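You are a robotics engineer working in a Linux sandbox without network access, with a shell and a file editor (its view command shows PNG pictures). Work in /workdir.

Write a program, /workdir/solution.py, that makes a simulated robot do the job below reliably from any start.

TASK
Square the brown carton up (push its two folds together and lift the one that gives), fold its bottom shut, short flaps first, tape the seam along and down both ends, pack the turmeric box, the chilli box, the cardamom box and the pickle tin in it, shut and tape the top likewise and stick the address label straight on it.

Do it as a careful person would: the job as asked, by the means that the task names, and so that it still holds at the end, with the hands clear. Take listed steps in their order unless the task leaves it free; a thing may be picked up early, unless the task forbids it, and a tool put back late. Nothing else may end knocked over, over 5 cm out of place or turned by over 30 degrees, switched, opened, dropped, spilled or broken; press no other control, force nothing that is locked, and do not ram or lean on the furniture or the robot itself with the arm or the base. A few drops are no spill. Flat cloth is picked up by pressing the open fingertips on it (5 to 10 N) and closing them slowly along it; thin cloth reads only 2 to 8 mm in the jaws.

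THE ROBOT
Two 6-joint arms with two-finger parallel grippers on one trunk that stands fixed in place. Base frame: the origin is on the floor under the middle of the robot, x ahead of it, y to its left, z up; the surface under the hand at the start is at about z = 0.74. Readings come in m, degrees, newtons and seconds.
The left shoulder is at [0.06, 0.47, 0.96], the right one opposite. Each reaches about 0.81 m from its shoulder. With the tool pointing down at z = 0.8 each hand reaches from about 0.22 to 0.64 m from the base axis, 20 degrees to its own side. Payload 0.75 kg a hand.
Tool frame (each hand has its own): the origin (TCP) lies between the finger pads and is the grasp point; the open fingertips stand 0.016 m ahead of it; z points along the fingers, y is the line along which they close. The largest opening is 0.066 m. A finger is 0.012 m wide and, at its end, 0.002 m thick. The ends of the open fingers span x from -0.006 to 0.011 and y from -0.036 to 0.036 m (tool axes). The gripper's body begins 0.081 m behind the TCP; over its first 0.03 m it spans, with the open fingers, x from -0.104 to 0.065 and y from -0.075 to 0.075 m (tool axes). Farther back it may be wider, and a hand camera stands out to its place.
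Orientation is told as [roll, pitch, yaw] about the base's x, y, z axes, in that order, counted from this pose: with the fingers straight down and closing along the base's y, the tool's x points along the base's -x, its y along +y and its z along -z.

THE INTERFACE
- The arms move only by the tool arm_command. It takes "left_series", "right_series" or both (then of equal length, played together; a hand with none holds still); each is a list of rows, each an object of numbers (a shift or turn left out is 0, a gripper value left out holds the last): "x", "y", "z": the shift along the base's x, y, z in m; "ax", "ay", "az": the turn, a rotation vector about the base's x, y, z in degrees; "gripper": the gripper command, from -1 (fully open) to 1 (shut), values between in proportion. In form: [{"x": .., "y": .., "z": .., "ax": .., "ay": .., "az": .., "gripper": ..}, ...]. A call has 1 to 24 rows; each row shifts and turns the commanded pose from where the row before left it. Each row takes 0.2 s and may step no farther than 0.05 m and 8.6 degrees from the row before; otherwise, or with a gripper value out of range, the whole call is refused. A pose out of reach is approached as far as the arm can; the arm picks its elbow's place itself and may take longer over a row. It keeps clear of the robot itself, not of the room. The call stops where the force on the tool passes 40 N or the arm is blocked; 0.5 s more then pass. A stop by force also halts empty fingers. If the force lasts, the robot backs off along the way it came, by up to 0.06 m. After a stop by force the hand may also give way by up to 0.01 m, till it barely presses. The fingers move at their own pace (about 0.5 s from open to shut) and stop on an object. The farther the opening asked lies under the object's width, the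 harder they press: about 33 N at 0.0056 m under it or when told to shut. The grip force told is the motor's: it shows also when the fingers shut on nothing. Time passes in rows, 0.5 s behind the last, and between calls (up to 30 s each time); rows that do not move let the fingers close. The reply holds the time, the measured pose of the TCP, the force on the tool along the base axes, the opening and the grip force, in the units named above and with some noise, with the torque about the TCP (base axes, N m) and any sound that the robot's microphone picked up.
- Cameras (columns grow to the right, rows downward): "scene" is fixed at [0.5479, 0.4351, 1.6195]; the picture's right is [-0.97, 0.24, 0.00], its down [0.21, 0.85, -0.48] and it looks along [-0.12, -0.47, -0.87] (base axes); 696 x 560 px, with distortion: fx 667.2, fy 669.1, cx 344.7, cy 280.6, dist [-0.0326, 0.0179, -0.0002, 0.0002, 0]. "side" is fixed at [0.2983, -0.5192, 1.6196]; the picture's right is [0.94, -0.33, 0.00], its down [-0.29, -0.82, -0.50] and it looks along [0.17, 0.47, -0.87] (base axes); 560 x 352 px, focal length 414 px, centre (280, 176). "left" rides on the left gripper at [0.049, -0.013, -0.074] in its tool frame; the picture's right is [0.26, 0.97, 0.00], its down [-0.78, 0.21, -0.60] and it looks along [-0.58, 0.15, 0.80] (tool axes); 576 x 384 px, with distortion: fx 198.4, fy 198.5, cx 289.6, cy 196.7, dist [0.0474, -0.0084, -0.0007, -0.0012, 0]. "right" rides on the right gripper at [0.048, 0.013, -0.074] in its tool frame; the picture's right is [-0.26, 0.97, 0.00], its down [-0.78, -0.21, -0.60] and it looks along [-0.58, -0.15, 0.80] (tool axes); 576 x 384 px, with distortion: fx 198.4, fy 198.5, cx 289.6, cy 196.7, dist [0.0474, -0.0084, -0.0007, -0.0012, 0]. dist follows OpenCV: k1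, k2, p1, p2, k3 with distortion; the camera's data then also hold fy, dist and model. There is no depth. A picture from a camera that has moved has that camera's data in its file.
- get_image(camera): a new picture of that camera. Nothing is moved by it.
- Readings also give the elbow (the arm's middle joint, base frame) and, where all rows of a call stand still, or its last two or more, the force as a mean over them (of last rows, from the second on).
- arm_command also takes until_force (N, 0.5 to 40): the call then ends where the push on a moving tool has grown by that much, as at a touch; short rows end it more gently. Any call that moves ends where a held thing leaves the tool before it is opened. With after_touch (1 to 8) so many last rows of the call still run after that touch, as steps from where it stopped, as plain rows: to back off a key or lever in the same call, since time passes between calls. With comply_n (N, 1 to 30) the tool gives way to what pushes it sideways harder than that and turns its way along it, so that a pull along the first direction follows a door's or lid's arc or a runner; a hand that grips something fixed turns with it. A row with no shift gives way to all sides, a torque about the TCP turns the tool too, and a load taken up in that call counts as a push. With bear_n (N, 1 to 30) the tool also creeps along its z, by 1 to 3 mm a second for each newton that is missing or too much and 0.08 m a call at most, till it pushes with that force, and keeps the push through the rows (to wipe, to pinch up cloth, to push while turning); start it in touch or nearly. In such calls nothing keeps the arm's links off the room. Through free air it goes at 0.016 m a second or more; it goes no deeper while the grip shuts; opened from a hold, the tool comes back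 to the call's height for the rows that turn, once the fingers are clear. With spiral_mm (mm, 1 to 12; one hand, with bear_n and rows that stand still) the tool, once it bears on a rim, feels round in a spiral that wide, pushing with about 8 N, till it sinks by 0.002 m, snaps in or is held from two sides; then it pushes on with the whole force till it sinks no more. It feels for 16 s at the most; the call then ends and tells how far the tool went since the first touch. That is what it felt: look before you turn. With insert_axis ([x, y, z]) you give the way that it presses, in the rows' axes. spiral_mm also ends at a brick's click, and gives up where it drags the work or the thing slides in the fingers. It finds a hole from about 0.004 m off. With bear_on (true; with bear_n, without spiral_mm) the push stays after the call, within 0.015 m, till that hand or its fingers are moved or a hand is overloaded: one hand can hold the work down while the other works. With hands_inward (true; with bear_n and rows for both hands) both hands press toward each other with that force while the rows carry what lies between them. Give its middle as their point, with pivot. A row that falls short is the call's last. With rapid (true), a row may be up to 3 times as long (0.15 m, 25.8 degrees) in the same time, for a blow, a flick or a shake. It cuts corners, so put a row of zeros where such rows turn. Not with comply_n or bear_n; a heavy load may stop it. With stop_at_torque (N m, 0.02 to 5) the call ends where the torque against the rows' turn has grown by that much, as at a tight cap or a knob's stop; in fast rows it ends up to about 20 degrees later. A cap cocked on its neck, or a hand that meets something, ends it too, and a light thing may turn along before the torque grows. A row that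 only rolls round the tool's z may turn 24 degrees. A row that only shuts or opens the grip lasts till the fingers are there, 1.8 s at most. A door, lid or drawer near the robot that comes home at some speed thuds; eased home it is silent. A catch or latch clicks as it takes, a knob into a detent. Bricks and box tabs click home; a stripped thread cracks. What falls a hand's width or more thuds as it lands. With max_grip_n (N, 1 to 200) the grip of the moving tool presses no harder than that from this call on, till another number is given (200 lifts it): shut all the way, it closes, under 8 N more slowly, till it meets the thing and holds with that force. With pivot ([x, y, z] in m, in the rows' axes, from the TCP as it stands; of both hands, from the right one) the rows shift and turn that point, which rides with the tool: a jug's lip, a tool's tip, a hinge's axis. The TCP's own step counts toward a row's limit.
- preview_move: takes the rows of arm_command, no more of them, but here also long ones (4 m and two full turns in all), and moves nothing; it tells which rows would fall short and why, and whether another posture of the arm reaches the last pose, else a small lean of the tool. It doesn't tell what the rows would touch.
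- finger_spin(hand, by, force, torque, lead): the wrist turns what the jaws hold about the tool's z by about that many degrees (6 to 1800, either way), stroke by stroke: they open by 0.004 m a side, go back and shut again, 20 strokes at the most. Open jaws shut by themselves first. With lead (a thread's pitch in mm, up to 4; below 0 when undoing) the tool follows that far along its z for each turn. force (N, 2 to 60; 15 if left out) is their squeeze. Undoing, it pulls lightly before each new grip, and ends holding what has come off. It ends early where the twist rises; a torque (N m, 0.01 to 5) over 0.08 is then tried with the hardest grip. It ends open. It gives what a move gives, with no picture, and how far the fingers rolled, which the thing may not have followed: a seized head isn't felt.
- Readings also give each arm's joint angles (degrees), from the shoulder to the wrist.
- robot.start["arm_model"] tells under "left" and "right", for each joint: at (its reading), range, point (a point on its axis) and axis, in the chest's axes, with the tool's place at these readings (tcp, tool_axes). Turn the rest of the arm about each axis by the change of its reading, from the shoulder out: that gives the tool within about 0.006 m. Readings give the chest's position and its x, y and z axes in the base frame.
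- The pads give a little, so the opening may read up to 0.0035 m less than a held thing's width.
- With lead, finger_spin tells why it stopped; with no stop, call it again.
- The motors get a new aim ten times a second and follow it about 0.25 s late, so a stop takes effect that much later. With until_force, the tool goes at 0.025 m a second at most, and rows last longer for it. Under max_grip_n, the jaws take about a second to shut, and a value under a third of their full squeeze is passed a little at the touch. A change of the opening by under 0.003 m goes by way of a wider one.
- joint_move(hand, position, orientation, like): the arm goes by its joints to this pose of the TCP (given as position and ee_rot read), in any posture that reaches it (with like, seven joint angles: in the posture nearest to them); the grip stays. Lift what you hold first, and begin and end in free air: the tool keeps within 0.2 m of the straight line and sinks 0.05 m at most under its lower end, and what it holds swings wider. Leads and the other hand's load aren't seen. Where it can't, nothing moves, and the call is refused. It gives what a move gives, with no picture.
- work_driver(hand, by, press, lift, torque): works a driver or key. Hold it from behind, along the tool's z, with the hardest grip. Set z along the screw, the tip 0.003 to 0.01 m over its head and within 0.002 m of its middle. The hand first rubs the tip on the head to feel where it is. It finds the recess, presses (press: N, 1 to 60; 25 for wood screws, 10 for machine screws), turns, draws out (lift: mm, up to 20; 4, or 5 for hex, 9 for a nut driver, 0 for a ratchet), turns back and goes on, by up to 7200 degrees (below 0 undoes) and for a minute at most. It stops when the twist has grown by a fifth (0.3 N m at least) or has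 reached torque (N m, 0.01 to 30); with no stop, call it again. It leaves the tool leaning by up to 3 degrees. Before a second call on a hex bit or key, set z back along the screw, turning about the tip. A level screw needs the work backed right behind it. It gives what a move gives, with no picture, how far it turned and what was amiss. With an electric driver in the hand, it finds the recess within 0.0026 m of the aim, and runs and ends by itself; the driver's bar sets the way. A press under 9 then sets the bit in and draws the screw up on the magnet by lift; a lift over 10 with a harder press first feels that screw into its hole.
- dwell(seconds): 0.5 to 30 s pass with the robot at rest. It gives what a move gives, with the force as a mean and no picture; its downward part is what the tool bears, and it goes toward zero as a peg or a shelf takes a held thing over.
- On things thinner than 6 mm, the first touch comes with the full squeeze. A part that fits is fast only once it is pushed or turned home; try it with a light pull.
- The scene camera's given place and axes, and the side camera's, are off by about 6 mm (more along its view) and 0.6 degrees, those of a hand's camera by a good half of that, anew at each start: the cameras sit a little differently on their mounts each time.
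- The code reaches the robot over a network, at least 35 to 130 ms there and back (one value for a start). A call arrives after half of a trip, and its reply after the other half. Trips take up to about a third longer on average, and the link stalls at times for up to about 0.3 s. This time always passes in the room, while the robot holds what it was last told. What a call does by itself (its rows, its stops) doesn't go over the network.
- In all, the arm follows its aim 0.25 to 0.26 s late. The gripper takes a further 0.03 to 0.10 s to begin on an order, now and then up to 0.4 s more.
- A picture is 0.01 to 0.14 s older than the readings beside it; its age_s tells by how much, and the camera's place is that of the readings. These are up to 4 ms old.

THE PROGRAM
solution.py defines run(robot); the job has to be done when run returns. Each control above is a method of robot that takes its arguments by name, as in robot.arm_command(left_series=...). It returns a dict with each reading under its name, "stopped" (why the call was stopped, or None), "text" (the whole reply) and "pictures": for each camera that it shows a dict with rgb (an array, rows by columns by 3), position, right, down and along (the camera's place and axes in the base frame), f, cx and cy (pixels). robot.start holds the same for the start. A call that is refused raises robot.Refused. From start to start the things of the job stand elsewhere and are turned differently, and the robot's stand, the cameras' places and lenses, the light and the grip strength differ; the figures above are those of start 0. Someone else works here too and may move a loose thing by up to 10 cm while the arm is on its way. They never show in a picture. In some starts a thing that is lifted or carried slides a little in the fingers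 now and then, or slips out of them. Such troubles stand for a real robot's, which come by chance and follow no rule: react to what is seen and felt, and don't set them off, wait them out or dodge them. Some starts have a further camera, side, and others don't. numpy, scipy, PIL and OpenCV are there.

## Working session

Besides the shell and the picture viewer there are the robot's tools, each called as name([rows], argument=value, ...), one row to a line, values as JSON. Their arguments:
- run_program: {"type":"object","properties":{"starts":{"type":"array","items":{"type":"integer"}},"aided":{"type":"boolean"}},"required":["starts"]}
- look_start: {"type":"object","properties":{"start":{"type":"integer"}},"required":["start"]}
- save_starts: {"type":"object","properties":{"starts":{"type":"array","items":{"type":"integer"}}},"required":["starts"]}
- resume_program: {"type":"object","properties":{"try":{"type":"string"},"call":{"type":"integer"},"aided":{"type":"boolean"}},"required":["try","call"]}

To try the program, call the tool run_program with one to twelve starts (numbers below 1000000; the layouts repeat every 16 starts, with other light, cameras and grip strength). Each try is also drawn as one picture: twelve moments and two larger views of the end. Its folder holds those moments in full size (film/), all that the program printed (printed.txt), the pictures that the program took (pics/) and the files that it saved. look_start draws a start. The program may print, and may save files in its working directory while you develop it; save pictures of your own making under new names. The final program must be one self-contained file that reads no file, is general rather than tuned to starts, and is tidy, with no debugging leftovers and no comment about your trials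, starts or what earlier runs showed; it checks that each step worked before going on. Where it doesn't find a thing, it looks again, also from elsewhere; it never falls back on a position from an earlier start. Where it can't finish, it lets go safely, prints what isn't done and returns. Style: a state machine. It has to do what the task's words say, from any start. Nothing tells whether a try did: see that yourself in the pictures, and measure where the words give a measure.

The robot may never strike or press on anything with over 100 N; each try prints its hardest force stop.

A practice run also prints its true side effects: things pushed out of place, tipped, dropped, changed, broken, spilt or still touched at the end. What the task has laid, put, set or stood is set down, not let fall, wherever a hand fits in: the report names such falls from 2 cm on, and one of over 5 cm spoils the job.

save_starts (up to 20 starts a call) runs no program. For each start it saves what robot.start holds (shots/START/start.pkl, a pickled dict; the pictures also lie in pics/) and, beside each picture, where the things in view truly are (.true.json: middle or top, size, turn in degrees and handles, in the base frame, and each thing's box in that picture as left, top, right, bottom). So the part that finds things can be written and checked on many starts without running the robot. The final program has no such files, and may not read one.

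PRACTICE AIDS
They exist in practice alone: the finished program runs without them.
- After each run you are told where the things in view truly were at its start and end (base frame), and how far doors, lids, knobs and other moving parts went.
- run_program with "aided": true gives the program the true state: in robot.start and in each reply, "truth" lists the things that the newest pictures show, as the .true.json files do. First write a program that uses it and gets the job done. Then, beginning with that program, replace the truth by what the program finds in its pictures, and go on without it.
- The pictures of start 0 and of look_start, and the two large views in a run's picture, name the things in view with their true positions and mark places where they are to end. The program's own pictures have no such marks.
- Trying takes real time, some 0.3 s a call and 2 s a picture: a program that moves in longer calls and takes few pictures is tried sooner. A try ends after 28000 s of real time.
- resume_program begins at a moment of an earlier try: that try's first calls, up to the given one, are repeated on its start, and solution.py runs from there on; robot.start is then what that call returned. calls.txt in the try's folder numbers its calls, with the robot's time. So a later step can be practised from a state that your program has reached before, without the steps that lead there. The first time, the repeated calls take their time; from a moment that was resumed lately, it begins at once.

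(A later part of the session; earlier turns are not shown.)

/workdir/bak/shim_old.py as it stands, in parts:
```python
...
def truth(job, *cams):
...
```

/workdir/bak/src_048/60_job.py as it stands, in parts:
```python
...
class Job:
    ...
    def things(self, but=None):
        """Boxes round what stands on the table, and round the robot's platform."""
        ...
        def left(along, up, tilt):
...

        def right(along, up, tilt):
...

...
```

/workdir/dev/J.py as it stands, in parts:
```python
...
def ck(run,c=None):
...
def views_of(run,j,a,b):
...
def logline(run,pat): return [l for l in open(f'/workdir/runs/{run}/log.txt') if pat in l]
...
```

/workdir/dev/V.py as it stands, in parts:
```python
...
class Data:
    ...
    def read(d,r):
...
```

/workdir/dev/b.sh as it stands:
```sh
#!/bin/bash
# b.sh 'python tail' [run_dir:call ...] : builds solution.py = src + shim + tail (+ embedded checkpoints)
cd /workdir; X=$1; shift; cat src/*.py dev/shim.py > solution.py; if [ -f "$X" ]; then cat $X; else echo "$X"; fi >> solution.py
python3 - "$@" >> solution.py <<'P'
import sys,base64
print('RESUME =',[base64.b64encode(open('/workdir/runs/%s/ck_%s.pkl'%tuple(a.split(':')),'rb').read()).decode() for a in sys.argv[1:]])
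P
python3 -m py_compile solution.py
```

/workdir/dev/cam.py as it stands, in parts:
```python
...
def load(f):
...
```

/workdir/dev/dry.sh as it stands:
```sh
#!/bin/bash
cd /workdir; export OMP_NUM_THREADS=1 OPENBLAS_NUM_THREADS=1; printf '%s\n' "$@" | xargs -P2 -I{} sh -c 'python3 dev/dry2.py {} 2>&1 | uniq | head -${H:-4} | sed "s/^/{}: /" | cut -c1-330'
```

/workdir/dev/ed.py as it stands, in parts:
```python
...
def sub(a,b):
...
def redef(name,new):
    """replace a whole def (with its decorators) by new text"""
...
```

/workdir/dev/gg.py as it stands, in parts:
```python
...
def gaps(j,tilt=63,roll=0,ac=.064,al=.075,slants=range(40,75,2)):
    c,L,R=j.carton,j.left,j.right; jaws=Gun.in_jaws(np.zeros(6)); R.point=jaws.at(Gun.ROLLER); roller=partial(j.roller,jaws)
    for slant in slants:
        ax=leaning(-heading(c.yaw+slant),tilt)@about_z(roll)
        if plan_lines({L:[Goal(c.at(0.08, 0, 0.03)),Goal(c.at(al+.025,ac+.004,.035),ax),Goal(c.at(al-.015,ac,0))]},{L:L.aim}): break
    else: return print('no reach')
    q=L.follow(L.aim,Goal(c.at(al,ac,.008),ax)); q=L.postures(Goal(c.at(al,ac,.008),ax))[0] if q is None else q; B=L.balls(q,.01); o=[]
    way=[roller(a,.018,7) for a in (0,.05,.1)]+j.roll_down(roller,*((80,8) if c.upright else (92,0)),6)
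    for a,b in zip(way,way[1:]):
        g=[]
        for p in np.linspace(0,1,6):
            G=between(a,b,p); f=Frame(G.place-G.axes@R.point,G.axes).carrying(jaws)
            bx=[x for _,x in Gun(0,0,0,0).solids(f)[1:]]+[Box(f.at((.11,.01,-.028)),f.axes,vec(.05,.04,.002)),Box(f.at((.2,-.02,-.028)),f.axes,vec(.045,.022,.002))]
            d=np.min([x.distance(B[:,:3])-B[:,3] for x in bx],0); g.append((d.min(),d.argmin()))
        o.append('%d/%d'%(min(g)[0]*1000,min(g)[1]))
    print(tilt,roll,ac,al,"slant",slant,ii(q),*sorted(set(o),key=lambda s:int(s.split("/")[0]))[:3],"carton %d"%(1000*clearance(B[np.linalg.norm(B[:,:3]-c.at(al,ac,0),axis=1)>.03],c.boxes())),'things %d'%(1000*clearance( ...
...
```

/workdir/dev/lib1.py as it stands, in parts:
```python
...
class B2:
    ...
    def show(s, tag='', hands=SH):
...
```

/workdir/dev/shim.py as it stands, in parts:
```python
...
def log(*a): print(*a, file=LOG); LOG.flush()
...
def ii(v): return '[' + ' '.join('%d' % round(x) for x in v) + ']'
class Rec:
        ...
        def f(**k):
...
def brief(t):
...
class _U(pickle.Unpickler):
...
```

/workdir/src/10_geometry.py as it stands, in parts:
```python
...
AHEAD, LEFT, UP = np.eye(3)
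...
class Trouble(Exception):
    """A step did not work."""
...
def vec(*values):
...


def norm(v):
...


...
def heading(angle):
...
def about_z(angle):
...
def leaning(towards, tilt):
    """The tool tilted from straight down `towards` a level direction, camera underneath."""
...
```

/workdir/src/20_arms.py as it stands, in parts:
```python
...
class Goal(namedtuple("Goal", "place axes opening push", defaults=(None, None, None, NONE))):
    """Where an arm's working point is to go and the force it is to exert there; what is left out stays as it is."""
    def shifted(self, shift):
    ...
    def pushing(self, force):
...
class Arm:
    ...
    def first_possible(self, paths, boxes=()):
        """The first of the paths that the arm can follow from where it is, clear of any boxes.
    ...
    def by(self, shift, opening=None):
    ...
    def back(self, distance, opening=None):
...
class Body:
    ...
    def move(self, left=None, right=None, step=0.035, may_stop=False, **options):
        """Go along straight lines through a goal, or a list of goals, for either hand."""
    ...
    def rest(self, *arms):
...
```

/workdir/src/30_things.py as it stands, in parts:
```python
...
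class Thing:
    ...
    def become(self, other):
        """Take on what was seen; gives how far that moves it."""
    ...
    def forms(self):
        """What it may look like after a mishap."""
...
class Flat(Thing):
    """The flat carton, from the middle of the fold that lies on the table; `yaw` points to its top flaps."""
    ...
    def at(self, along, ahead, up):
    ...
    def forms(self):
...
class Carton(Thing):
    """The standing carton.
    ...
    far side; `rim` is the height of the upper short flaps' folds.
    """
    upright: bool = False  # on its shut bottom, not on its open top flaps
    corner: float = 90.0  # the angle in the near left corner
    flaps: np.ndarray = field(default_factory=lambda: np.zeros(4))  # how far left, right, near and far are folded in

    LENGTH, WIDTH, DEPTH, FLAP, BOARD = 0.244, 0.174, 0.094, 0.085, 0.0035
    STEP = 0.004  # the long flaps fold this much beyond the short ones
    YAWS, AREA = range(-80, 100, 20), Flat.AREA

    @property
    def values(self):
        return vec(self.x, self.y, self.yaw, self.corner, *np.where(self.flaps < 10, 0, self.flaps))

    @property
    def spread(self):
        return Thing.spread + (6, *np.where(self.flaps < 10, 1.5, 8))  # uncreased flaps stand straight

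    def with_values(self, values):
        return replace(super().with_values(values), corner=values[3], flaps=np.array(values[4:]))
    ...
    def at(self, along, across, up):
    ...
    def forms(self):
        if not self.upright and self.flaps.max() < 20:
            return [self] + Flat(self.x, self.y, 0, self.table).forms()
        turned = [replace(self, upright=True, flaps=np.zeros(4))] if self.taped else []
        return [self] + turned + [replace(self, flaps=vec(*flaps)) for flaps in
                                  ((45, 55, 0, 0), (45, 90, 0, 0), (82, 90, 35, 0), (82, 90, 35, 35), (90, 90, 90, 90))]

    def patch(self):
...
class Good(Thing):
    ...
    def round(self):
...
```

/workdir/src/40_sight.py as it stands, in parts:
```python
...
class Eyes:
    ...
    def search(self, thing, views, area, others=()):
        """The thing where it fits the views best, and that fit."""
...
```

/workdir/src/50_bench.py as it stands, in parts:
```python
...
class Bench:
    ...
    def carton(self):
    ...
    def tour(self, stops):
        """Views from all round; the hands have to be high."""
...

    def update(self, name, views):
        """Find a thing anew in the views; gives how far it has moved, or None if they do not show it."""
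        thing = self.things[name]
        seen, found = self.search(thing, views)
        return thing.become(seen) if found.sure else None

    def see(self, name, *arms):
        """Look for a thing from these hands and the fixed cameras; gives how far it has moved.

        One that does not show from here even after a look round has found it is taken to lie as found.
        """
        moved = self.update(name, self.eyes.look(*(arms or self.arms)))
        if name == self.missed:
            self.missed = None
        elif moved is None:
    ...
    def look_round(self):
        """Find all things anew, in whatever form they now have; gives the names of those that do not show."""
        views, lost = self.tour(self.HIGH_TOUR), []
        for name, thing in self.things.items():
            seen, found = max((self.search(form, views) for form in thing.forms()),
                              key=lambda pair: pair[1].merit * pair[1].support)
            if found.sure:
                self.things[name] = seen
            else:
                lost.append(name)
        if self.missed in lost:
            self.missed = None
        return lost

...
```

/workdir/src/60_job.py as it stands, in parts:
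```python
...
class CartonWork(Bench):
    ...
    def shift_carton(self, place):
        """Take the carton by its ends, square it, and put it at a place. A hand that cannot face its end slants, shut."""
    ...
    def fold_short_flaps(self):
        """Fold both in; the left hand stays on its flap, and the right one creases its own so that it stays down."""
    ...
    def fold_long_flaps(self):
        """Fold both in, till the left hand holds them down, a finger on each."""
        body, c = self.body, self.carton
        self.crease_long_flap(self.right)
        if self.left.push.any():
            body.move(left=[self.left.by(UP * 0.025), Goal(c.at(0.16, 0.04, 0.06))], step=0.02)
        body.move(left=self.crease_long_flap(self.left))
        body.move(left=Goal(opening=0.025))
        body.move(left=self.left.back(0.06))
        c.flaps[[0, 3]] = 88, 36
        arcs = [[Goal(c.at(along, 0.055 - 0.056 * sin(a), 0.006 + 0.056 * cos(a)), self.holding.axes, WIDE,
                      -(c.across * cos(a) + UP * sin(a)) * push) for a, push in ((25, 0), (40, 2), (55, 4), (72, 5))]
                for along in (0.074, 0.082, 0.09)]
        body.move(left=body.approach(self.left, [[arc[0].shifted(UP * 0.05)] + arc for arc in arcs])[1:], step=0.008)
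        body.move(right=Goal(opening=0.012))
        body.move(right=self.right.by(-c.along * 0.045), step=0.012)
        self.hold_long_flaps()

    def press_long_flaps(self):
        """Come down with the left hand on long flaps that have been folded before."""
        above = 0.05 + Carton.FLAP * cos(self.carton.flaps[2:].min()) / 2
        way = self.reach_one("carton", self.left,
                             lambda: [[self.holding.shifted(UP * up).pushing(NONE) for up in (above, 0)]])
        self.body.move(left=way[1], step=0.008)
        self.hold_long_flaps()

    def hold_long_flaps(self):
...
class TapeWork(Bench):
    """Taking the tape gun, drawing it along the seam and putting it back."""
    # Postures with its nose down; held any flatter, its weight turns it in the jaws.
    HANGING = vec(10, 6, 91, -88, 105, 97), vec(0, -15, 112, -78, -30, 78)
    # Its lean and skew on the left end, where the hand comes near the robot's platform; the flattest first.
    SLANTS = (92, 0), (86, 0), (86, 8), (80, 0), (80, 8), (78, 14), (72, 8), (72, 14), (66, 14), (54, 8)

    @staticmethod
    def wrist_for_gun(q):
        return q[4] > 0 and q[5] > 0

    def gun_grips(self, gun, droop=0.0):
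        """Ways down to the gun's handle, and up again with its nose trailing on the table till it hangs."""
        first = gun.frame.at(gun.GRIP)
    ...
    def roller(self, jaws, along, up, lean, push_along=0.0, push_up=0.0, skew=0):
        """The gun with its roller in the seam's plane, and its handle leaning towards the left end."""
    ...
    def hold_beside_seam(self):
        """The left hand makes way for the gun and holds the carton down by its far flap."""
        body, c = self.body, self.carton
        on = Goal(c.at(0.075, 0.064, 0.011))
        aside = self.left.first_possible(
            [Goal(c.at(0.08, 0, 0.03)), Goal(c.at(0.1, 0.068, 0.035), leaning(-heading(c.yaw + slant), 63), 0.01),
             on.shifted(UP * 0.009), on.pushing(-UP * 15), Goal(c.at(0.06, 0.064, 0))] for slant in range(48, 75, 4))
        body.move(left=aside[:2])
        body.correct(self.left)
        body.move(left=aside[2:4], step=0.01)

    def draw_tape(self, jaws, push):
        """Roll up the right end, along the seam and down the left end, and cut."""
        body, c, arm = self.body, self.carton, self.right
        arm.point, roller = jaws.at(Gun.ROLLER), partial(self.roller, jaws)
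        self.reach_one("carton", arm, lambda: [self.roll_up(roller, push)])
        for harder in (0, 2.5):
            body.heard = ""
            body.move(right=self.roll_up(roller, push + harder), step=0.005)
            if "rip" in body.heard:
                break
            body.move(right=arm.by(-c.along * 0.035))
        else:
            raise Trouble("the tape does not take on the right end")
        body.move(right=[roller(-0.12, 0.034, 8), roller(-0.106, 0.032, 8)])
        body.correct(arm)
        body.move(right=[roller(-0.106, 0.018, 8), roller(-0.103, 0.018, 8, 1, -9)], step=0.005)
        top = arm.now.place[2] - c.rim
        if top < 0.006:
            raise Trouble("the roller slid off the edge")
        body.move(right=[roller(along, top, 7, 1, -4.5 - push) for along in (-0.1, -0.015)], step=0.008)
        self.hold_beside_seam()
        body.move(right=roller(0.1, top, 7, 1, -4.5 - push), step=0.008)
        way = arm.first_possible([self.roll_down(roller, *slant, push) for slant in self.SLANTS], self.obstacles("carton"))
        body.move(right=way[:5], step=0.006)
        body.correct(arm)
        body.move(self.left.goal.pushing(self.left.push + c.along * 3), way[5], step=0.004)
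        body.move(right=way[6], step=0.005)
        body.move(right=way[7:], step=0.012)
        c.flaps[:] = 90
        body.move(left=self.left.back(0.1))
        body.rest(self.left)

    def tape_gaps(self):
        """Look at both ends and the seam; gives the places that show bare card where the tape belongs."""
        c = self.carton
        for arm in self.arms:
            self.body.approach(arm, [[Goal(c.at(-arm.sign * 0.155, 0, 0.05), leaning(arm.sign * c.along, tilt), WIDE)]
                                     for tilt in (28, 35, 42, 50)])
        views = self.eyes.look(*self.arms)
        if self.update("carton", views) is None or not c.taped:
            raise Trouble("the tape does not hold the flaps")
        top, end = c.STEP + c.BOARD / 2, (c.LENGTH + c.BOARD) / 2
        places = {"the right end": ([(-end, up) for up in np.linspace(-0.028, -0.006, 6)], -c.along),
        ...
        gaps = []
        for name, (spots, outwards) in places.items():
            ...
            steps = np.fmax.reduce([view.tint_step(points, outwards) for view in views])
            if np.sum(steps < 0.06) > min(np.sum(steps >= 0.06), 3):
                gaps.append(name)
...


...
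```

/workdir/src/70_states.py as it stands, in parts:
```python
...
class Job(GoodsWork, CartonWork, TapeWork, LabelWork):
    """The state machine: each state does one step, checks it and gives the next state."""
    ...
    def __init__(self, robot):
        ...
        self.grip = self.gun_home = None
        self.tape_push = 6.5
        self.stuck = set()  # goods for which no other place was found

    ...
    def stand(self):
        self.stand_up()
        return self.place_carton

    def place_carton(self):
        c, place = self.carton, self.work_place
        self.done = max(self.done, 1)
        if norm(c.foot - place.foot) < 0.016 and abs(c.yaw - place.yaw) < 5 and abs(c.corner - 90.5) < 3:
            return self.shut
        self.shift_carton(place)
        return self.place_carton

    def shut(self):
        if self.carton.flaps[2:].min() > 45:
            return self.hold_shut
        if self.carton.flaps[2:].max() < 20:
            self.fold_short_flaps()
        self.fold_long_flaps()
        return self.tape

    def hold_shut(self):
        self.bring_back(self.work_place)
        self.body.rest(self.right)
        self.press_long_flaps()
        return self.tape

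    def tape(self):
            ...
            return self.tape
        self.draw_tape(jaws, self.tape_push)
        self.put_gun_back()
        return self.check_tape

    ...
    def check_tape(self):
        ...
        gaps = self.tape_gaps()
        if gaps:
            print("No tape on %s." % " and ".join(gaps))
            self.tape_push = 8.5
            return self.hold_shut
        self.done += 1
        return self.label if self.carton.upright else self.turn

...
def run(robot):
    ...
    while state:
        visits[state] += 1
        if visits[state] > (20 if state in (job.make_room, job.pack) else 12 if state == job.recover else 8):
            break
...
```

```bash
cd /workdir && cat dev/ed.py && cat > /tmp/e.py <<'E'
exec(open('/workdir/dev/ed.py').read())
sub('''        on = Goal(c.at(0.075, 0.064, 0.011))
        aside = self.left.first_possible(
            [Goal(c.at(0.08, 0, 0.03)), Goal(c.at(0.1, 0.068, 0.035), leaning(-heading(c.yaw + slant), 63), 0.01),
             on.shifted(UP * 0.009), on.pushing(-UP * 15), Goal(c.at(0.06, 0.064, 0))] for slant in range(48, 75, 4))
''','''        on = Goal(c.at(0.092, 0.068, 0.011))
        aside = self.left.first_possible(
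            [Goal(c.at(0.08, 0, 0.03)),
             Goal(c.at(0.117, 0.072, 0.035), leaning(-heading(c.yaw + slant), 63) @ about_z(-40), 0.01),
             on.shifted(UP * 0.009), on.pushing(-UP * 15), Goal(c.at(0.077, 0.068, 0))] for slant in range(46, 75, 2))
''')
sub('''        return [self] + turned + [replace(self, flaps=vec(*flaps)) for flaps in
                                  ((45, 55, 0, 0), (45, 90, 0, 0), (82, 90, 35, 0), (82, 90, 35, 35), (90, 90, 90, 90))]
''','''        return [self] + turned + [replace(self, flaps=vec(*flaps)) for flaps in self.STAGES]
''')
sub('''    YAWS, AREA = range(-80, 100, 20), Flat.AREA
''','''    YAWS, AREA = range(-80, 100, 20), Flat.AREA
    # Where the flaps come to rest if they are let go at each stage of shutting.
    STAGES = (45, 55, 0, 0), (45, 90, 0, 0), (82, 90, 35, 0), (82, 90, 35, 35), (86, 90, 54, 54), (90, 90, 90, 90)
''')
sub('''    def update(self, name, views):
        """Find a thing anew in the views; gives how far it has moved, or None if they do not show it."""
        thing = self.things[name]
        seen, found = self.search(thing, views)
        return thing.become(seen) if found.sure else None
''','''    def update(self, name, views):
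        """Find a thing anew in the views; gives how far it has moved, or None if they do not show it."""
        thing = self.things[name]
        seen, found = self.search(thing, views)
        return thing.become(seen) if found.sure else None

    def recognise(self, name, views):
        """Find a thing anew in the views, in whatever form it now has; tells whether they show it."""
        seen, found = max((self.search(form, views) for form in self.things[name].forms()),
                          key=lambda pair: pair[1].merit * pair[1].support)
        if found.sure:
            self.things[name] = seen
        return found.sure
''')
sub('''        """Find all things anew, in whatever form they now have; gives the names of those that do not show."""
        views, lost = self.tour(self.HIGH_TOUR), []
        for name, thing in self.things.items():
            seen, found = max((self.search(form, views) for form in thing.forms()),
                              key=lambda pair: pair[1].merit * pair[1].support)
            if found.sure:
                self.things[name] = seen
            else:
                lost.append(name)
''','''        """Find all things anew; gives the names of those that do not show."""
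        views = self.tour(self.HIGH_TOUR)
        lost = [name for name in self.things if not self.recognise(name, views)]
''')
sub('''        if self.update("carton", views) is None or not c.taped:
            raise Trouble("the tape does not hold the flaps")
        top, end''','''        if not self.recognise("carton", views) or not self.carton.taped:
            raise Trouble("the tape does not hold the flaps")
        c = self.carton
        top, end''')
sub('''            if np.sum(steps < 0.06) > min(np.sum(steps >= 0.06), 3):''','''            if np.sum(steps < np.fmax.reduce(steps / 3, initial=0.035)) > 1:''')
E
python3 /tmp/e.py && dev/b.sh "STOP = lambda j,n,k: False" && cat > /tmp/t.py <<'E'
exec(open('/workdir/dev/J.py').read())
for run in ['060_start41','060_start4','059_start1','059_start3','059_start9','060_start45']:
  for l in logline(run,'  tape_gaps '):
    c=int(l.split()[1]); cs=sorted(int(f.split('ck_')[1][:-4]) for f in glob.glob(f'/workdir/runs/{run}/ck_*.pkl')); j=ck(run,max(k for k in cs if k<c))
    V=views_of(run,j,c-len(j.eyes.cameras)+1,c); t=time.process_time()
    R=[j.search(f,V) for f in j.carton.forms()]
    tr={k:v for vv in V for k,v in vv.truth.items()}
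    b=max(R,key=lambda p:p[1].merit*p[1].support)
    print(run,c,'cpu %.0f'%(time.process_time()-t),ii([p[1].merit*p[1].support for p in R]),'sup0 %.2f'%R[0][1].support,brief(b[0]),'%.2f'%b[1].support,[round(v['now']) for k,v in sorted(tr.items()) if 'flap' in k and ('top' if j.carton.upright else 'bottom') in k and 'now' in v])
E
OMP_NUM_THREADS=1 python3 /tmp/t.py
```

```text
import glob
def sub(a,b):
    hits=[(f,open(f).read()) for f in glob.glob('/workdir/src/*.py')]; hits=[(f,s) for f,s in hits if a in s]
    assert len(hits)==1 and hits[0][1].count(a)==1,(a,[(f,s.count(a)) for f,s in hits]); f,s=hits[0]; open(f,'w').write(s.replace(a,b))
def redef(name,new):
    """replace a whole def (with its decorators) by new text"""
    import ast
    found=[]
    for f in glob.glob('/workdir/src/*.py'):
        s=open(f).read()
        for top in ast.parse(s).body:
            for n,full in [(top,getattr(top,'name',''))]+[(m,top.name+'.'+getattr(m,'name','')) for m in (top.body if isinstance(top,ast.ClassDef) else [])]:
                if full==name or full.endswith('.'+name): found.append((f,s,n))
    assert len(found)==1,(name,len(found)); f,s,n=found[0]; L=s.split('\n'); a=min([n.lineno]+[d.lineno for d in n.decorator_list])-1
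    new=new.strip('\n'); L[a:n.end_lineno+(0 if new else 1)]=new.split('\n') if new else []; open(f,'w').write('\n'.join(L))
060_start41 261 cpu 8 [177 100 88 86 93 112 138 177] sup0 0.60 Carton (411 -195) yaw 27.2 corner 91.3 flaps [90 90 87 87] 0.60 [90, 90, 90, 91]
060_start41 582 cpu 7 [135 44 45 45 68 187 190 135] sup0 0.58 Carton (436 -190) yaw 26.1 corner 94.0 flaps [86 90 54 51] 0.63 [53, 53, 88, 91]
060_start41 659 cpu 7 [216 59 70 71 85 144 163 216] sup0 0.67 Carton (450 -223) yaw 25.8 corner 93.5 flaps [90 90 90 89] 0.67 [90, 90, 90, 91]
060_start4 277 cpu 7 [228 111 81 82 71 127 187 228] sup0 0.67 Carton (436 -189) yaw 26.8 corner 89.2 flaps [90 90 85 88] 0.67 [90, 90, 90, 91]
060_start4 614 cpu 8 [277 32 75 66 78 153 267 277] sup0 0.74 Carton (436 -188) yaw 26.3 corner 91.3 flaps [90 90 88 89] 0.74 [90, 90, 90, 92]
059_start1 259 cpu 8 [177 65 109 109 92 96 137 177] sup0 0.65 Carton (428 -194) yaw 31.6 corner 89.5 flaps [90 90 88 86] 0.65 [90, 90, 90, 91]
059_start1 348 cpu 7 [155 71 74 74 67 115 128 153] sup0 0.61 Carton (426 -192) yaw 31.4 corner 89.1 flaps [92 90 89 88] 0.61 [90, 90, 90, 91]
059_start1 418 cpu 8 [150 61 74 74 74 101 121 150] sup0 0.61 Carton (426 -191) yaw 31.7 corner 89.1 flaps [90 90 89 88] 0.61 [90, 90, 90, 91]
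059_start1 489 cpu 8 [153 67 83 83 79 89 149 153] sup0 0.61 Carton (435 -191) yaw 35.5 corner 89.4 flaps [90 90 88 88] 0.61 [90, 90, 90, 90]
059_start3 256 cpu 8 [193 73 81 78 77 111 149 193] sup0 0.63 Carton (414 -195) yaw 28.1 corner 88.4 flaps [88 90 90 89] 0.63 [90, 90, 90, 92]
059_start3 597 cpu 5 [299 35 77 74 86 167 182 299] sup0 0.75 Carton (411 -186) yaw 24.8 corner 92.7 flaps [89 90 90 91] 0.75 [90, 90, 90, 94]
059_start3 668 cpu 7 [213 33 69 70 66 133 220 213] sup0 0.67 Carton (410 -182) yaw 24.9 corner 93.3 flaps [87 90 88 84] 0.68 [90, 90, 90, 93]
059_start9 269 cpu 8 [199 81 64 67 97 153 173 199] sup0 0.62 Carton (417 -192) yaw 30.0 corner 89.7 flaps [90 90 91 86] 0.62 [90, 90, 90, 91]
059_start9 626 cpu 8 [259 31 42 48 105 171 228 259] sup0 0.71 Carton (414 -189) yaw 24.8 corner 93.9 flaps [91 90 90 91] 0.71 [90, 90, 90, 91]
059_start9 697 cpu 8 [239 27 44 52 83 159 237 239] sup0 0.69 Carton (414 -188) yaw 24.8 corner 93.3 flaps [91 90 89 89] 0.69 [90, 90, 90, 91]
060_start45 220 cpu 8 [188 98 68 61 75 140 139 188] sup0 0.65 Carton (429 -199) yaw 30.2 corner 89.2 flaps [90 90 88 91] 0.65 [90, 90, 90, 91]
060_start45 567 cpu 8 [250 51 67 82 93 150 213 250] sup0 0.74 Carton (438 -185) yaw 26.8 corner 93.9 flaps [90 90 91 93] 0.74 [90, 90, 90, 91]
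060_start45 640 cpu 6 [284 50 70 81 91 184 268 284] sup0 0.77 Carton (438 -183) yaw 27.0 corner 94.0 flaps [90 90 89 91] 0.77 [90, 90, 90, 91]
060_start45 714 cpu 6 [261 53 70 84 101 189 266 261] sup0 0.75 Carton (437 -181) yaw 27.0 corner 93.9 flaps [87 90 88 89] 0.76 [90, 90, 90, 90]
```

```bash
cd /workdir && for r in runs/059_* runs/060_*; do echo -n "$r: "; awk '/^== /{s=substr($2,1,2)} /see .* carton .*lw=/{match($0,/lw=[0-9-]+/); v=substr($0,RSTART+3,RLENGTH-3); if(v!=p){printf "%s%s ", (s!=ps?s":":""), v; ps=s}; p=v}' $r/log.txt; echo; done | sed 's/runs\///' | cut -c1-200; grep 'see .* carton' runs/060_start45/log.txt | tail -2
```

```text
059_start0: sq:72 st:92 sh:88 87 88 
059_start1: sq:75 st:74 90 sh:87 88 87 
059_start11: sq:72 st:90 sh:87 88 87 
059_start15: sq:74 st:92 sh:87 88 87 
059_start2: sq:74 st:90 sh:87 88 87 
059_start3: sq:71 st:90 sh:87 88 
059_start37: sq:71 st:90 sh:88 87 88 
059_start4: sq:74 st:93 pl:88 sh:87 88 ch:87 
059_start40: sq:75 st:91 sh:87 88 
059_start42: sq:75 st:92 sh:87 88 
059_start7: sq:72 st:91 sh:88 87 89 
059_start9: sq:75 st:93 pl:88 sh:87 
060_start1: sq:74 st:73 91 sh:87 89 tu:88 
060_start11: sq:76 st:91 sh:88 87 88 
060_start15: sq:73 st:91 sh:88 87 88 
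060_start35: sq:73 st:91 sh:87 88 87 
060_start38: sq:74 st:91 sh:88 87 88 
060_start4: sq:72 st:92 sh:87 88 89 88 
060_start41: sq:74 st:91 sh:87 88 
060_start44: sq:73 st:90 sh:88 ch:87 
060_start45: sq:70 st:90 sh:87 
060_start46: sq:72 st:91 sh:87 88 
  see 736 carton moved 0.9 Carton (437 -181) yaw 26.7 corner 93.2 flaps [90 90 92 93] sup 0.75 n 389 doubt (3 4) cpu 0.9  | true (508 -139 792) y-63.0 t90 btf=90 ftf=90 ltf=90 lw=87 rtf=90
  see 759 carton moved 0.8 Carton (437 -181) yaw 26.6 corner 93.3 flaps [89 90 92 93] sup 0.84 n 386 doubt (3 4) cpu 0.1  | true (508 -138 792) y-63.0 t90 btf=90 ftf=90 ltf=89 lw=87 rtf=90
```

```bash
cd /workdir && cat > /tmp/e.py <<'E'
exec(open('/workdir/dev/ed.py').read())
redef('place_carton','''
    def place_carton(self):
        c, place = self.carton, self.work_place
        self.done = max(self.done, 1)
        square = c.upright or c.flaps[1] > 80 or abs(c.corner - 90.5) < 3
        if square and norm(c.foot - place.foot) < 0.016 and abs(c.yaw - place.yaw) < 5:
            return self.shut
        self.shift_carton(place)
        return self.place_carton
''')
redef('shut','''
    def shut(self):
        long_flaps = self.carton.flaps[2:]
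        if long_flaps.max() < 20:
            self.fold_short_flaps()
        if long_flaps.min() < 45:
            self.fold_long_flaps()
        else:
            self.press_long_flaps()
        self.hold_long_flaps()
        return self.tape
''')
redef('hold_shut','')
sub('''        body.move(right=self.right.by(-c.along * 0.045), step=0.012)
        self.hold_long_flaps()
''','''        body.move(right=self.right.by(-c.along * 0.045), step=0.012)
''')
sub('''        self.body.move(left=way[1], step=0.008)
        self.hold_long_flaps()
''','''        self.body.move(left=way[1], step=0.008)
''')
sub('''        above = 0.05 + Carton.FLAP''','''        self.body.rest(self.right)
        above = 0.05 + Carton.FLAP''')
sub('''        """Fold both in, till the left hand holds them down, a finger on each."""''','''        """Fold both in, till they lie under the left hand's fingers."""''')
sub('''        """Roll up the right end, along the seam and down the left end, and cut."""''','''        """Roll up the right end, along the seam and down the left end, and cut; tells whether the tape snapped before."""''')
sub('''        body.move(right=[roller(-0.12, 0.034, 8), roller(-0.106, 0.032, 8)])
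''','''        body.heard = ""
        body.move(right=[roller(-0.12, 0.034, 8), roller(-0.106, 0.032, 8)])
''')
sub('''        body.move(right=way[6], step=0.005)
''','''        snapped = "snap" in body.heard
        body.move(right=way[6], step=0.005)
''')
sub('''        body.move(left=self.left.back(0.1))
        body.rest(self.left)
''','''        body.move(left=self.left.back(0.1))
        body.rest(self.left)
        return snapped
''')
sub('''        self.draw_tape(jaws, self.tape_push)
''','''        self.snapped = self.draw_tape(jaws, self.tape_push)
''')
sub('''        if gaps:
            print("No tape on %s." % " and ".join(gaps))
            self.tape_push = 8.5
            return self.hold_shut
''','''        if gaps or self.snapped:
            print("No tape on %s." % " and ".join(gaps) if gaps else "The tape is not in one piece.")
            self.tape_push = 8.5
            return self.place_carton
''')
sub('''        self.tape_push = 6.5
''','''        self.tape_push, self.snapped = 6.5, False
''')
sub('''        visits[state] += 1
        if visits[state] > (20 if state in (job.make_room, job.pack) else 12 if state == job.recover else 8):''','''        visits[state, job.done] += 1
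        if visits[state, job.done] > (20 if state in (job.make_room, job.pack) else 10):''')
E
python3 /tmp/e.py && dev/b.sh "STOP = lambda j,n,k: (n=='recover' and k>5)" && H=3 dev/dry.sh $(seq 64 79) | grep -v "dry ok\|halted\|is done"; grep -h "near" /tmp/dry/{64..79}/log.txt | grep -i "hold_bes" | head -20; grep -n '^== tape\|^== check' runs/060_start{4,41}/log.txt
```

```text
runs/060_start4/log.txt:121:== tape call 213 t 329.4 cpu 28
runs/060_start4/log.txt:155:== check_tape call 267 t 437.1 cpu 30
runs/060_start4/log.txt:323:== tape call 552 t 843.1 cpu 48
runs/060_start4/log.txt:358:== check_tape call 604 t 946.8 cpu 51
runs/060_start41/log.txt:109:== tape call 200 t 293.6 cpu 26
runs/060_start41/log.txt:142:== check_tape call 251 t 394.4 cpu 29
runs/060_start41/log.txt:297:== tape call 516 t 764.6 cpu 48
runs/060_start41/log.txt:329:== check_tape call 571 t 865.7 cpu 50
runs/060_start41/log.txt:348:== tape call 595 t 896.6 cpu 53
runs/060_start41/log.txt:380:== check_tape call 649 t 995.5 cpu 55
```

```bash
cd /workdir && cat dev/dry2.py | head -80; grep -h "near" /tmp/dry/{64..79}/log.txt | sed 's/[-0-9]*//g' | sort | uniq -c | sort -rn | head -20
```

```text
"""dry run of solution.py on a kinematic fake: dry2.py START [START...] or run:call"""
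import sys,os,pickle,numpy as np,json,glob,types,traceback,time
arg=sys.argv[1]; D='/tmp/dry/'+arg.replace(':','_'); os.makedirs(D,exist_ok=True); os.chdir(D)
M=types.ModuleType('solution'); sys.modules['solution']=M; M.DRY=True; exec(compile(open('/workdir/solution.py').read(),'/workdir/solution.py','exec'),M.__dict__)
ST=int(arg.split(':')[0].split('start')[-1])
class Fake:
    class Refused(Exception): pass
    def __init__(s):
        s.start=pickle.load(open('/workdir/shots/%d/start.pkl'%(ST%32),'rb'))
        if ':' in arg:
            r,c=arg.split(':'); s.start.update(M._U(open(f'/workdir/runs/{r}/ck_{c}.pkl','rb')).load()[2])
        s.L=dict(s.start); s.A={h:M.Arm(h) for h in ('left','right')}; s.q={h:np.delete(s.start[h+'_joint angles'],2) for h in s.A}
        for a in s.A.values(): a.point=np.zeros(3); a.LOW=a.LOW-4; a.HIGH=a.HIGH+4
        s.c={h:s.A[h].pose(s.q[h]) for h in s.A}
    def arm_command(s,**k):
        names=[f.name for f in traceback.extract_stack()]
        for h,a in s.A.items():
            for r in k.get(h+'_series',[]):
                s.c[h]=M.Goal(s.c[h].place+[r.get(x,0) for x in 'xyz'],M.turn([r.get('a'+x,0) for x in 'xyz'])@s.c[h].axes)
                P=a.postures(s.c[h])
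                if not P: M.log('  !! fake: out of reach',h,M.ii(s.q[h]))
                c=min(P or [s.q[h]],key=lambda q:abs(q-s.q[h]).sum()); s.q[h]=np.clip(s.q[h],c-a.FRICTION,c+a.FRICTION)
                if 'gripper' in r:
                    w=round((1-r['gripper'])*.033,4)
                    if w==0:
                        f=sys._getframe()
                        while f and f.f_code.co_name!='lift_good': f=f.f_back
                        w=f.f_locals['good'].size[1] if f else .0217 if 'take_gun' in names or 'pick_up_fallen_gun' in names else .0024 if 'crease_long_flap' in names else .0065 if 'fold_short_flaps' in names else 0
                    s.L[h+'_gripper_width']=w
            s.L[h+'_joint angles']=list(np.insert(s.q[h],2,0))
        s.L['t']=round(s.L['t']+.2*len(k.get('left_series') or k.get('right_series'))+.8,1); s.L['stopped']=None; s.L['heard']='rip' if 'draw_tape' in names else ''
        return dict(s.L)
    def joint_move(s,hand,like,**k):
        s.q[hand]=np.delete(like,2); s.c[hand]=s.A[hand].pose(s.q[hand]); s.L[hand+'_joint angles']=like; s.L['t']+=2; return dict(s.L)
    def dwell(s,**k): return dict(s.L)
    def get_image(s,**k): s.pics=getattr(s,'pics',0)+1; return {'pictures':s.start.get('pictures')}
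exec(open('/workdir/dev/mock.py').read(),M.__dict__); M.ST=ST
F=Fake(); M.run(F); print(arg,'dry ok, t',F.L['t'],'pics',F.pics,'cpu %.0f'%time.process_time(), dict(M.SEEN))
     22   near draw_tape 
     16   near stick_label 
```

```bash
cd /workdir && cat dev/mock.py; grep "near" /tmp/dry/{64..79}/log.txt | cut -d/ -f4- | tr -s ' ' | paste -sd' ' | cut -c1-2500
```

```text
def _survey(j):
    j.tour(j.TOUR); j.things, j.table, off = _U(open('/workdir/dev/layouts.pkl','rb')).load()[ST % 16]
    if ST >= 16: rng = np.random.default_rng(ST); off = [rng.normal(size=6) * a.OFFSET_SPREAD * .9 for a in j.arms]
    for a, o in zip(j.arms, off): a.offset = o; j.body.start_afresh(a)
Bench.survey = _survey
def _search(e, thing, views, area, others=()):
    e.last = ''; e.seen = replace(thing); return e.seen, Fit(thing.values, np.zeros(3), 1, 100)
Eyes.search = _search
fit = lambda build, start, *a, **k: Fit(np.array(start, float) + (vec(0,0,0,0,2,0) if len(start) == 6 else 0), np.zeros(3), 1, 100)
View.tint_step = lambda v, p, o: np.ones(len(p))
Arm.strain = lambda a, q: np.zeros(6)
_play = Body.play
def _play2(b, rows, **k):
    gap = 1
    for row in rows[::2]:
        m, t = [a.balls(row[a][0] if a in row else a.aim, a.width) for a in b.arms]; gap = min(gap, (np.linalg.norm(m[:, None, :3] - t[:, :3], axis=2) - m[:, 3:] - t[:, 3]).min())
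    if gap < .025: log('  near', caller().split(':')[0], int(gap * 1000))
    return _play(b, rows, **k)
Body.play = _play2
_caller = caller
def caller(): return next((f'{f.name}:{f.lineno}' for f in traceback.extract_stack()[::-1] if f.name not in ('_play2', 'caller', 'new', '_', '<lambda>', 'move', 'move_one', 'move_both', 'reach', 'reach_one', 'reach_both', '<dictcomp>', 'see', 'approach', '<listcomp>')), '')
def _play2(b, rows, **k):
    gap = 1
    for row in rows[::2]:
        qs = [row[a][0] if a in row else a.aim for a in b.arms]; R = b.right; load = R.load
        if type(R.held) is Gun: R.load = load[[0, 1, 3]]
        m, t = [a.balls(q, a.width) for a, q in zip(b.arms, qs)]; R.load = load; gap = min(gap, (np.linalg.norm(m[:, None, :3] - t[:, :3], axis=2) - m[:, 3:] - t[:, 3]).min())
        if type(R.held) is Gun: gap = min(gap, clearance(m, [R.held.solids(Frame(*R.chain(qs[1])[2:]).carrying(Gun.in_jaws(np.zeros(6))))[2][1]]))
    if gap < .025: log('  near', caller().split(':')[0], int(gap * 1000))
    return _play(b, rows, **k)
Body.play = _play2
64/log.txt: near draw_tape 24 64/log.txt: near draw_tape 23 64/log.txt: near stick_label -14 65/log.txt: near draw_tape 24 65/log.txt: near draw_tape 23 65/log.txt: near stick_label -14 66/log.txt: near draw_tape 24 66/log.txt: near draw_tape 23 66/log.txt: near stick_label -14 67/log.txt: near stick_label -14 68/log.txt: near stick_label -26 69/log.txt: near stick_label -14 70/log.txt: near draw_tape 24 70/log.txt: near draw_tape 23 70/log.txt: near stick_label -14 71/log.txt: near draw_tape 18 71/log.txt: near draw_tape 15 71/log.txt: near draw_tape 15 71/log.txt: near draw_tape 18 71/log.txt: near stick_label -14 72/log.txt: near stick_label -14 73/log.txt: near draw_tape 18 73/log.txt: near draw_tape 15 73/log.txt: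 near draw_tape 15 73/log.txt: near draw_tape 18 73/log.txt: near stick_label -25 74/log.txt: near stick_label -14 75/log.txt: near stick_label -14 76/log.txt: near stick_label -14 77/log.txt: near draw_tape 24 77/log.txt: near draw_tape 23 77/log.txt: near stick_label -14 78/log.txt: near stick_label -14 79/log.txt: near draw_tape 15 79/log.txt: near draw_tape 12 79/log.txt: near draw_tape 11 79/log.txt: near draw_tape 15 79/log.txt: near stick_label -14
```

```bash
cd /workdir && cat > /tmp/t.py <<'E'
import sys; sys.argv=sys.argv[:1]
exec(open('/workdir/dev/gg.py').read())
for n in (64,71,73,79,67):
    for l in open(f'/tmp/dry/{n}/log.txt'):
        if l.startswith('== tape'):
            j=_U(open(f'/tmp/dry/{n}/ck_{l.split()[3]}.pkl','rb')).load()[1]; print(n,ii(j.left.offset),end=' '); gaps(j,63,-40,.068,.092,range(46,75,2))
E
python3 /tmp/t.py; grep -A1 "near draw\| way" /tmp/dry/79/log.txt | cut -c1-120 | head -20
```

```text
64 [-1 0 -1 2 3 3] 63 -40 0.068 0.092 slant 46 [41 51 54 67 63 -53] 30/11 31/11 36/11 carton 7 things 145
64 [-1 0 -1 2 3 3] 63 -40 0.068 0.092 slant 52 [40 59 55 72 55 -61] 27/18 28/18 29/11 carton 5 things 77
71 [0 0 0 0 1 1] 63 -40 0.068 0.092 slant 46 [40 53 50 66 64 -51] 30/11 31/11 36/11 carton 7 things 149
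71 [0 0 0 0 1 1] 63 -40 0.068 0.092 slant 50 [39 60 52 71 58 -60] 29/11 30/11 30/18 carton 6 things 87
73 [-1 0 0 1 1 -5] 63 -40 0.068 0.092 slant 46 [41 51 54 67 63 -53] 30/11 31/11 36/11 carton 7 things 118
73 [-1 0 0 1 1 -5] 63 -40 0.068 0.092 slant 50 [39 60 52 71 58 -60] 29/11 30/11 30/18 carton 6 things 33
79 [1 0 0 -1 3 0] 63 -40 0.068 0.092 slant 46 [40 51 53 67 63 -53] 30/11 31/11 36/11 carton 7 things 152
79 [1 0 0 -1 3 0] 63 -40 0.068 0.092 slant 52 [40 58 55 72 55 -61] 27/18 28/18 29/11 carton 5 things 97
67 [-1 0 0 -1 3 2] 63 -40 0.068 0.092 slant 46 [41 51 54 67 63 -53] 30/11 31/11 36/11 carton 7 things 174
67 [-1 0 0 -1 3 2] 63 -40 0.068 0.092 slant 50 [39 60 52 71 58 -60] 29/11 30/11 30/18 carton 6 things 97
  way 1
  heard 159 rip
--
  way 5
  near draw_tape 15
  heard 408 rip
--
  near draw_tape 12
  heard 409 rip
--
  near draw_tape 11
  heard 410 rip
--
  near draw_tape 15
  heard 411 rip
```

```bash
cd /workdir && for r in runs/060_*; do echo -n "${r#runs/060_start}:"; grep '^  way' $r/log.txt | tr -d 'way\n'; echo -n " | "; done; echo; for n in $(seq 64 79); do echo -n "$n:"; grep '^  way' /tmp/dry/$n/log.txt | tr -d 'way\n'; echo -n " | "; done; echo; cat > /tmp/t.py <<'E'
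import sys; sys.argv=sys.argv[:1]
src=open('/workdir/dev/gg.py').read().replace('((80,8) if c.upright else (92,0))','SL')
exec(src)
n=79
l=[l for l in open(f'/tmp/dry/{n}/log.txt') if l.startswith('== tape')][1]
j=_U(open(f'/tmp/dry/{n}/ck_{l.split()[3]}.pkl','rb')).load()[1]; print(ii(j.right.offset))
for SL in j.SLANTS: print(SL,end=' '); gaps(j,63,-40,.068,.092,range(46,75,2))
E
python3 /tmp/t.py
```

```text
1:   0   4 | 11:   0   4 | 15:   0 | 35:   1 | 38:   0   4 | 4:   0   4 | 41:   1   4   4 | 44:   1   4 | 45:   0   4   4   4 | 46:   0   4 | 
64:   1   4 | 65:   0   4 | 66:   0   4 | 67:   1   4 | 68:   0   4 | 69:   0   4 | 70:   0   4 | 71:   0   5 | 72:   0   4 | 73:   1   5 | 74:   0   4 | 75:   0   4 | 76:   1   4 | 77:   0   4 | 78:   0   4 | 79:   1   5 | 
[-2 0 0 2 1 -1]
(92, 0) 63 -40 0.068 0.092 slant 52 [40 58 55 72 55 -61] 29/11 30/11 35/11 carton 5 things 97
(86, 0) 63 -40 0.068 0.092 slant 52 [40 58 55 72 55 -61] 29/11 30/11 35/11 carton 5 things 97
(86, 8) 63 -40 0.068 0.092 slant 52 [40 58 55 72 55 -61] 29/11 30/11 30/18 carton 5 things 97
(80, 0) 63 -40 0.068 0.092 slant 52 [40 58 55 72 55 -61] 29/11 30/11 34/11 carton 5 things 97
(80, 8) 63 -40 0.068 0.092 slant 52 [40 58 55 72 55 -61] 27/18 28/18 29/11 carton 5 things 97
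(78, 14) 63 -40 0.068 0.092 slant 52 [40 58 55 72 55 -61] 15/18 17/18 18/18 carton 5 things 97
(72, 8) 63 -40 0.068 0.092 slant 52 [40 58 55 72 55 -61] 23/18 24/18 25/18 carton 5 things 97
(72, 14) 63 -40 0.068 0.092 slant 52 [40 58 55 72 55 -61] 11/18 12/18 14/18 carton 5 things 97
(66, 14) 63 -40 0.068 0.092 slant 52 [40 58 55 72 55 -61] 8/18 10/18 13/18 carton 5 things 97
(54, 8) 63 -40 0.068 0.092 slant 52 [40 58 55 72 55 -61] 18/18 21/18 29/11 carton 5 things 97
```

```bash
cd /workdir && cat > /tmp/e.py <<'E'
exec(open('/workdir/dev/ed.py').read())
sub("(80, 8), (78, 14), (72, 8), (72, 14), (66, 14), (54, 8)","(80, 8), (76, 8), (72, 8), (66, 8), (54, 8)")
E
python3 /tmp/e.py; cat > dev/x23.py <<'E'
# let go of the flaps once before each taping, in half of the starts
_tape=Job.tape; DONE=set()
def _t(j):
    if j.done not in DONE and int(abs(j.left.offset[0])*1000)%2: DONE.add(j.done); raise Trouble('forced')
    return _tape(j)
_t.__name__='tape'; Job.tape=_t
STOP = lambda j,n,k: (n=='recover' and k>7) or j.body.time>1700 or (n=='tape' and k>5)
E
dev/b.sh dev/x23.py && H=3 dev/dry.sh 71 73 79 64 65 66 | grep -v "dry ok\|halted\|is done"; for n in 71 73 79; do grep '^  way' /tmp/dry/$n/log.txt | tr -d 'way\n'; done; cp -r src bak/src_064
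```

```text
73: Trouble in tape: forced.
71: Trouble in tape: forced.
64: Trouble in tape: forced.
65: Trouble in tape: forced.
66: Trouble in tape: forced.
   1   6
```

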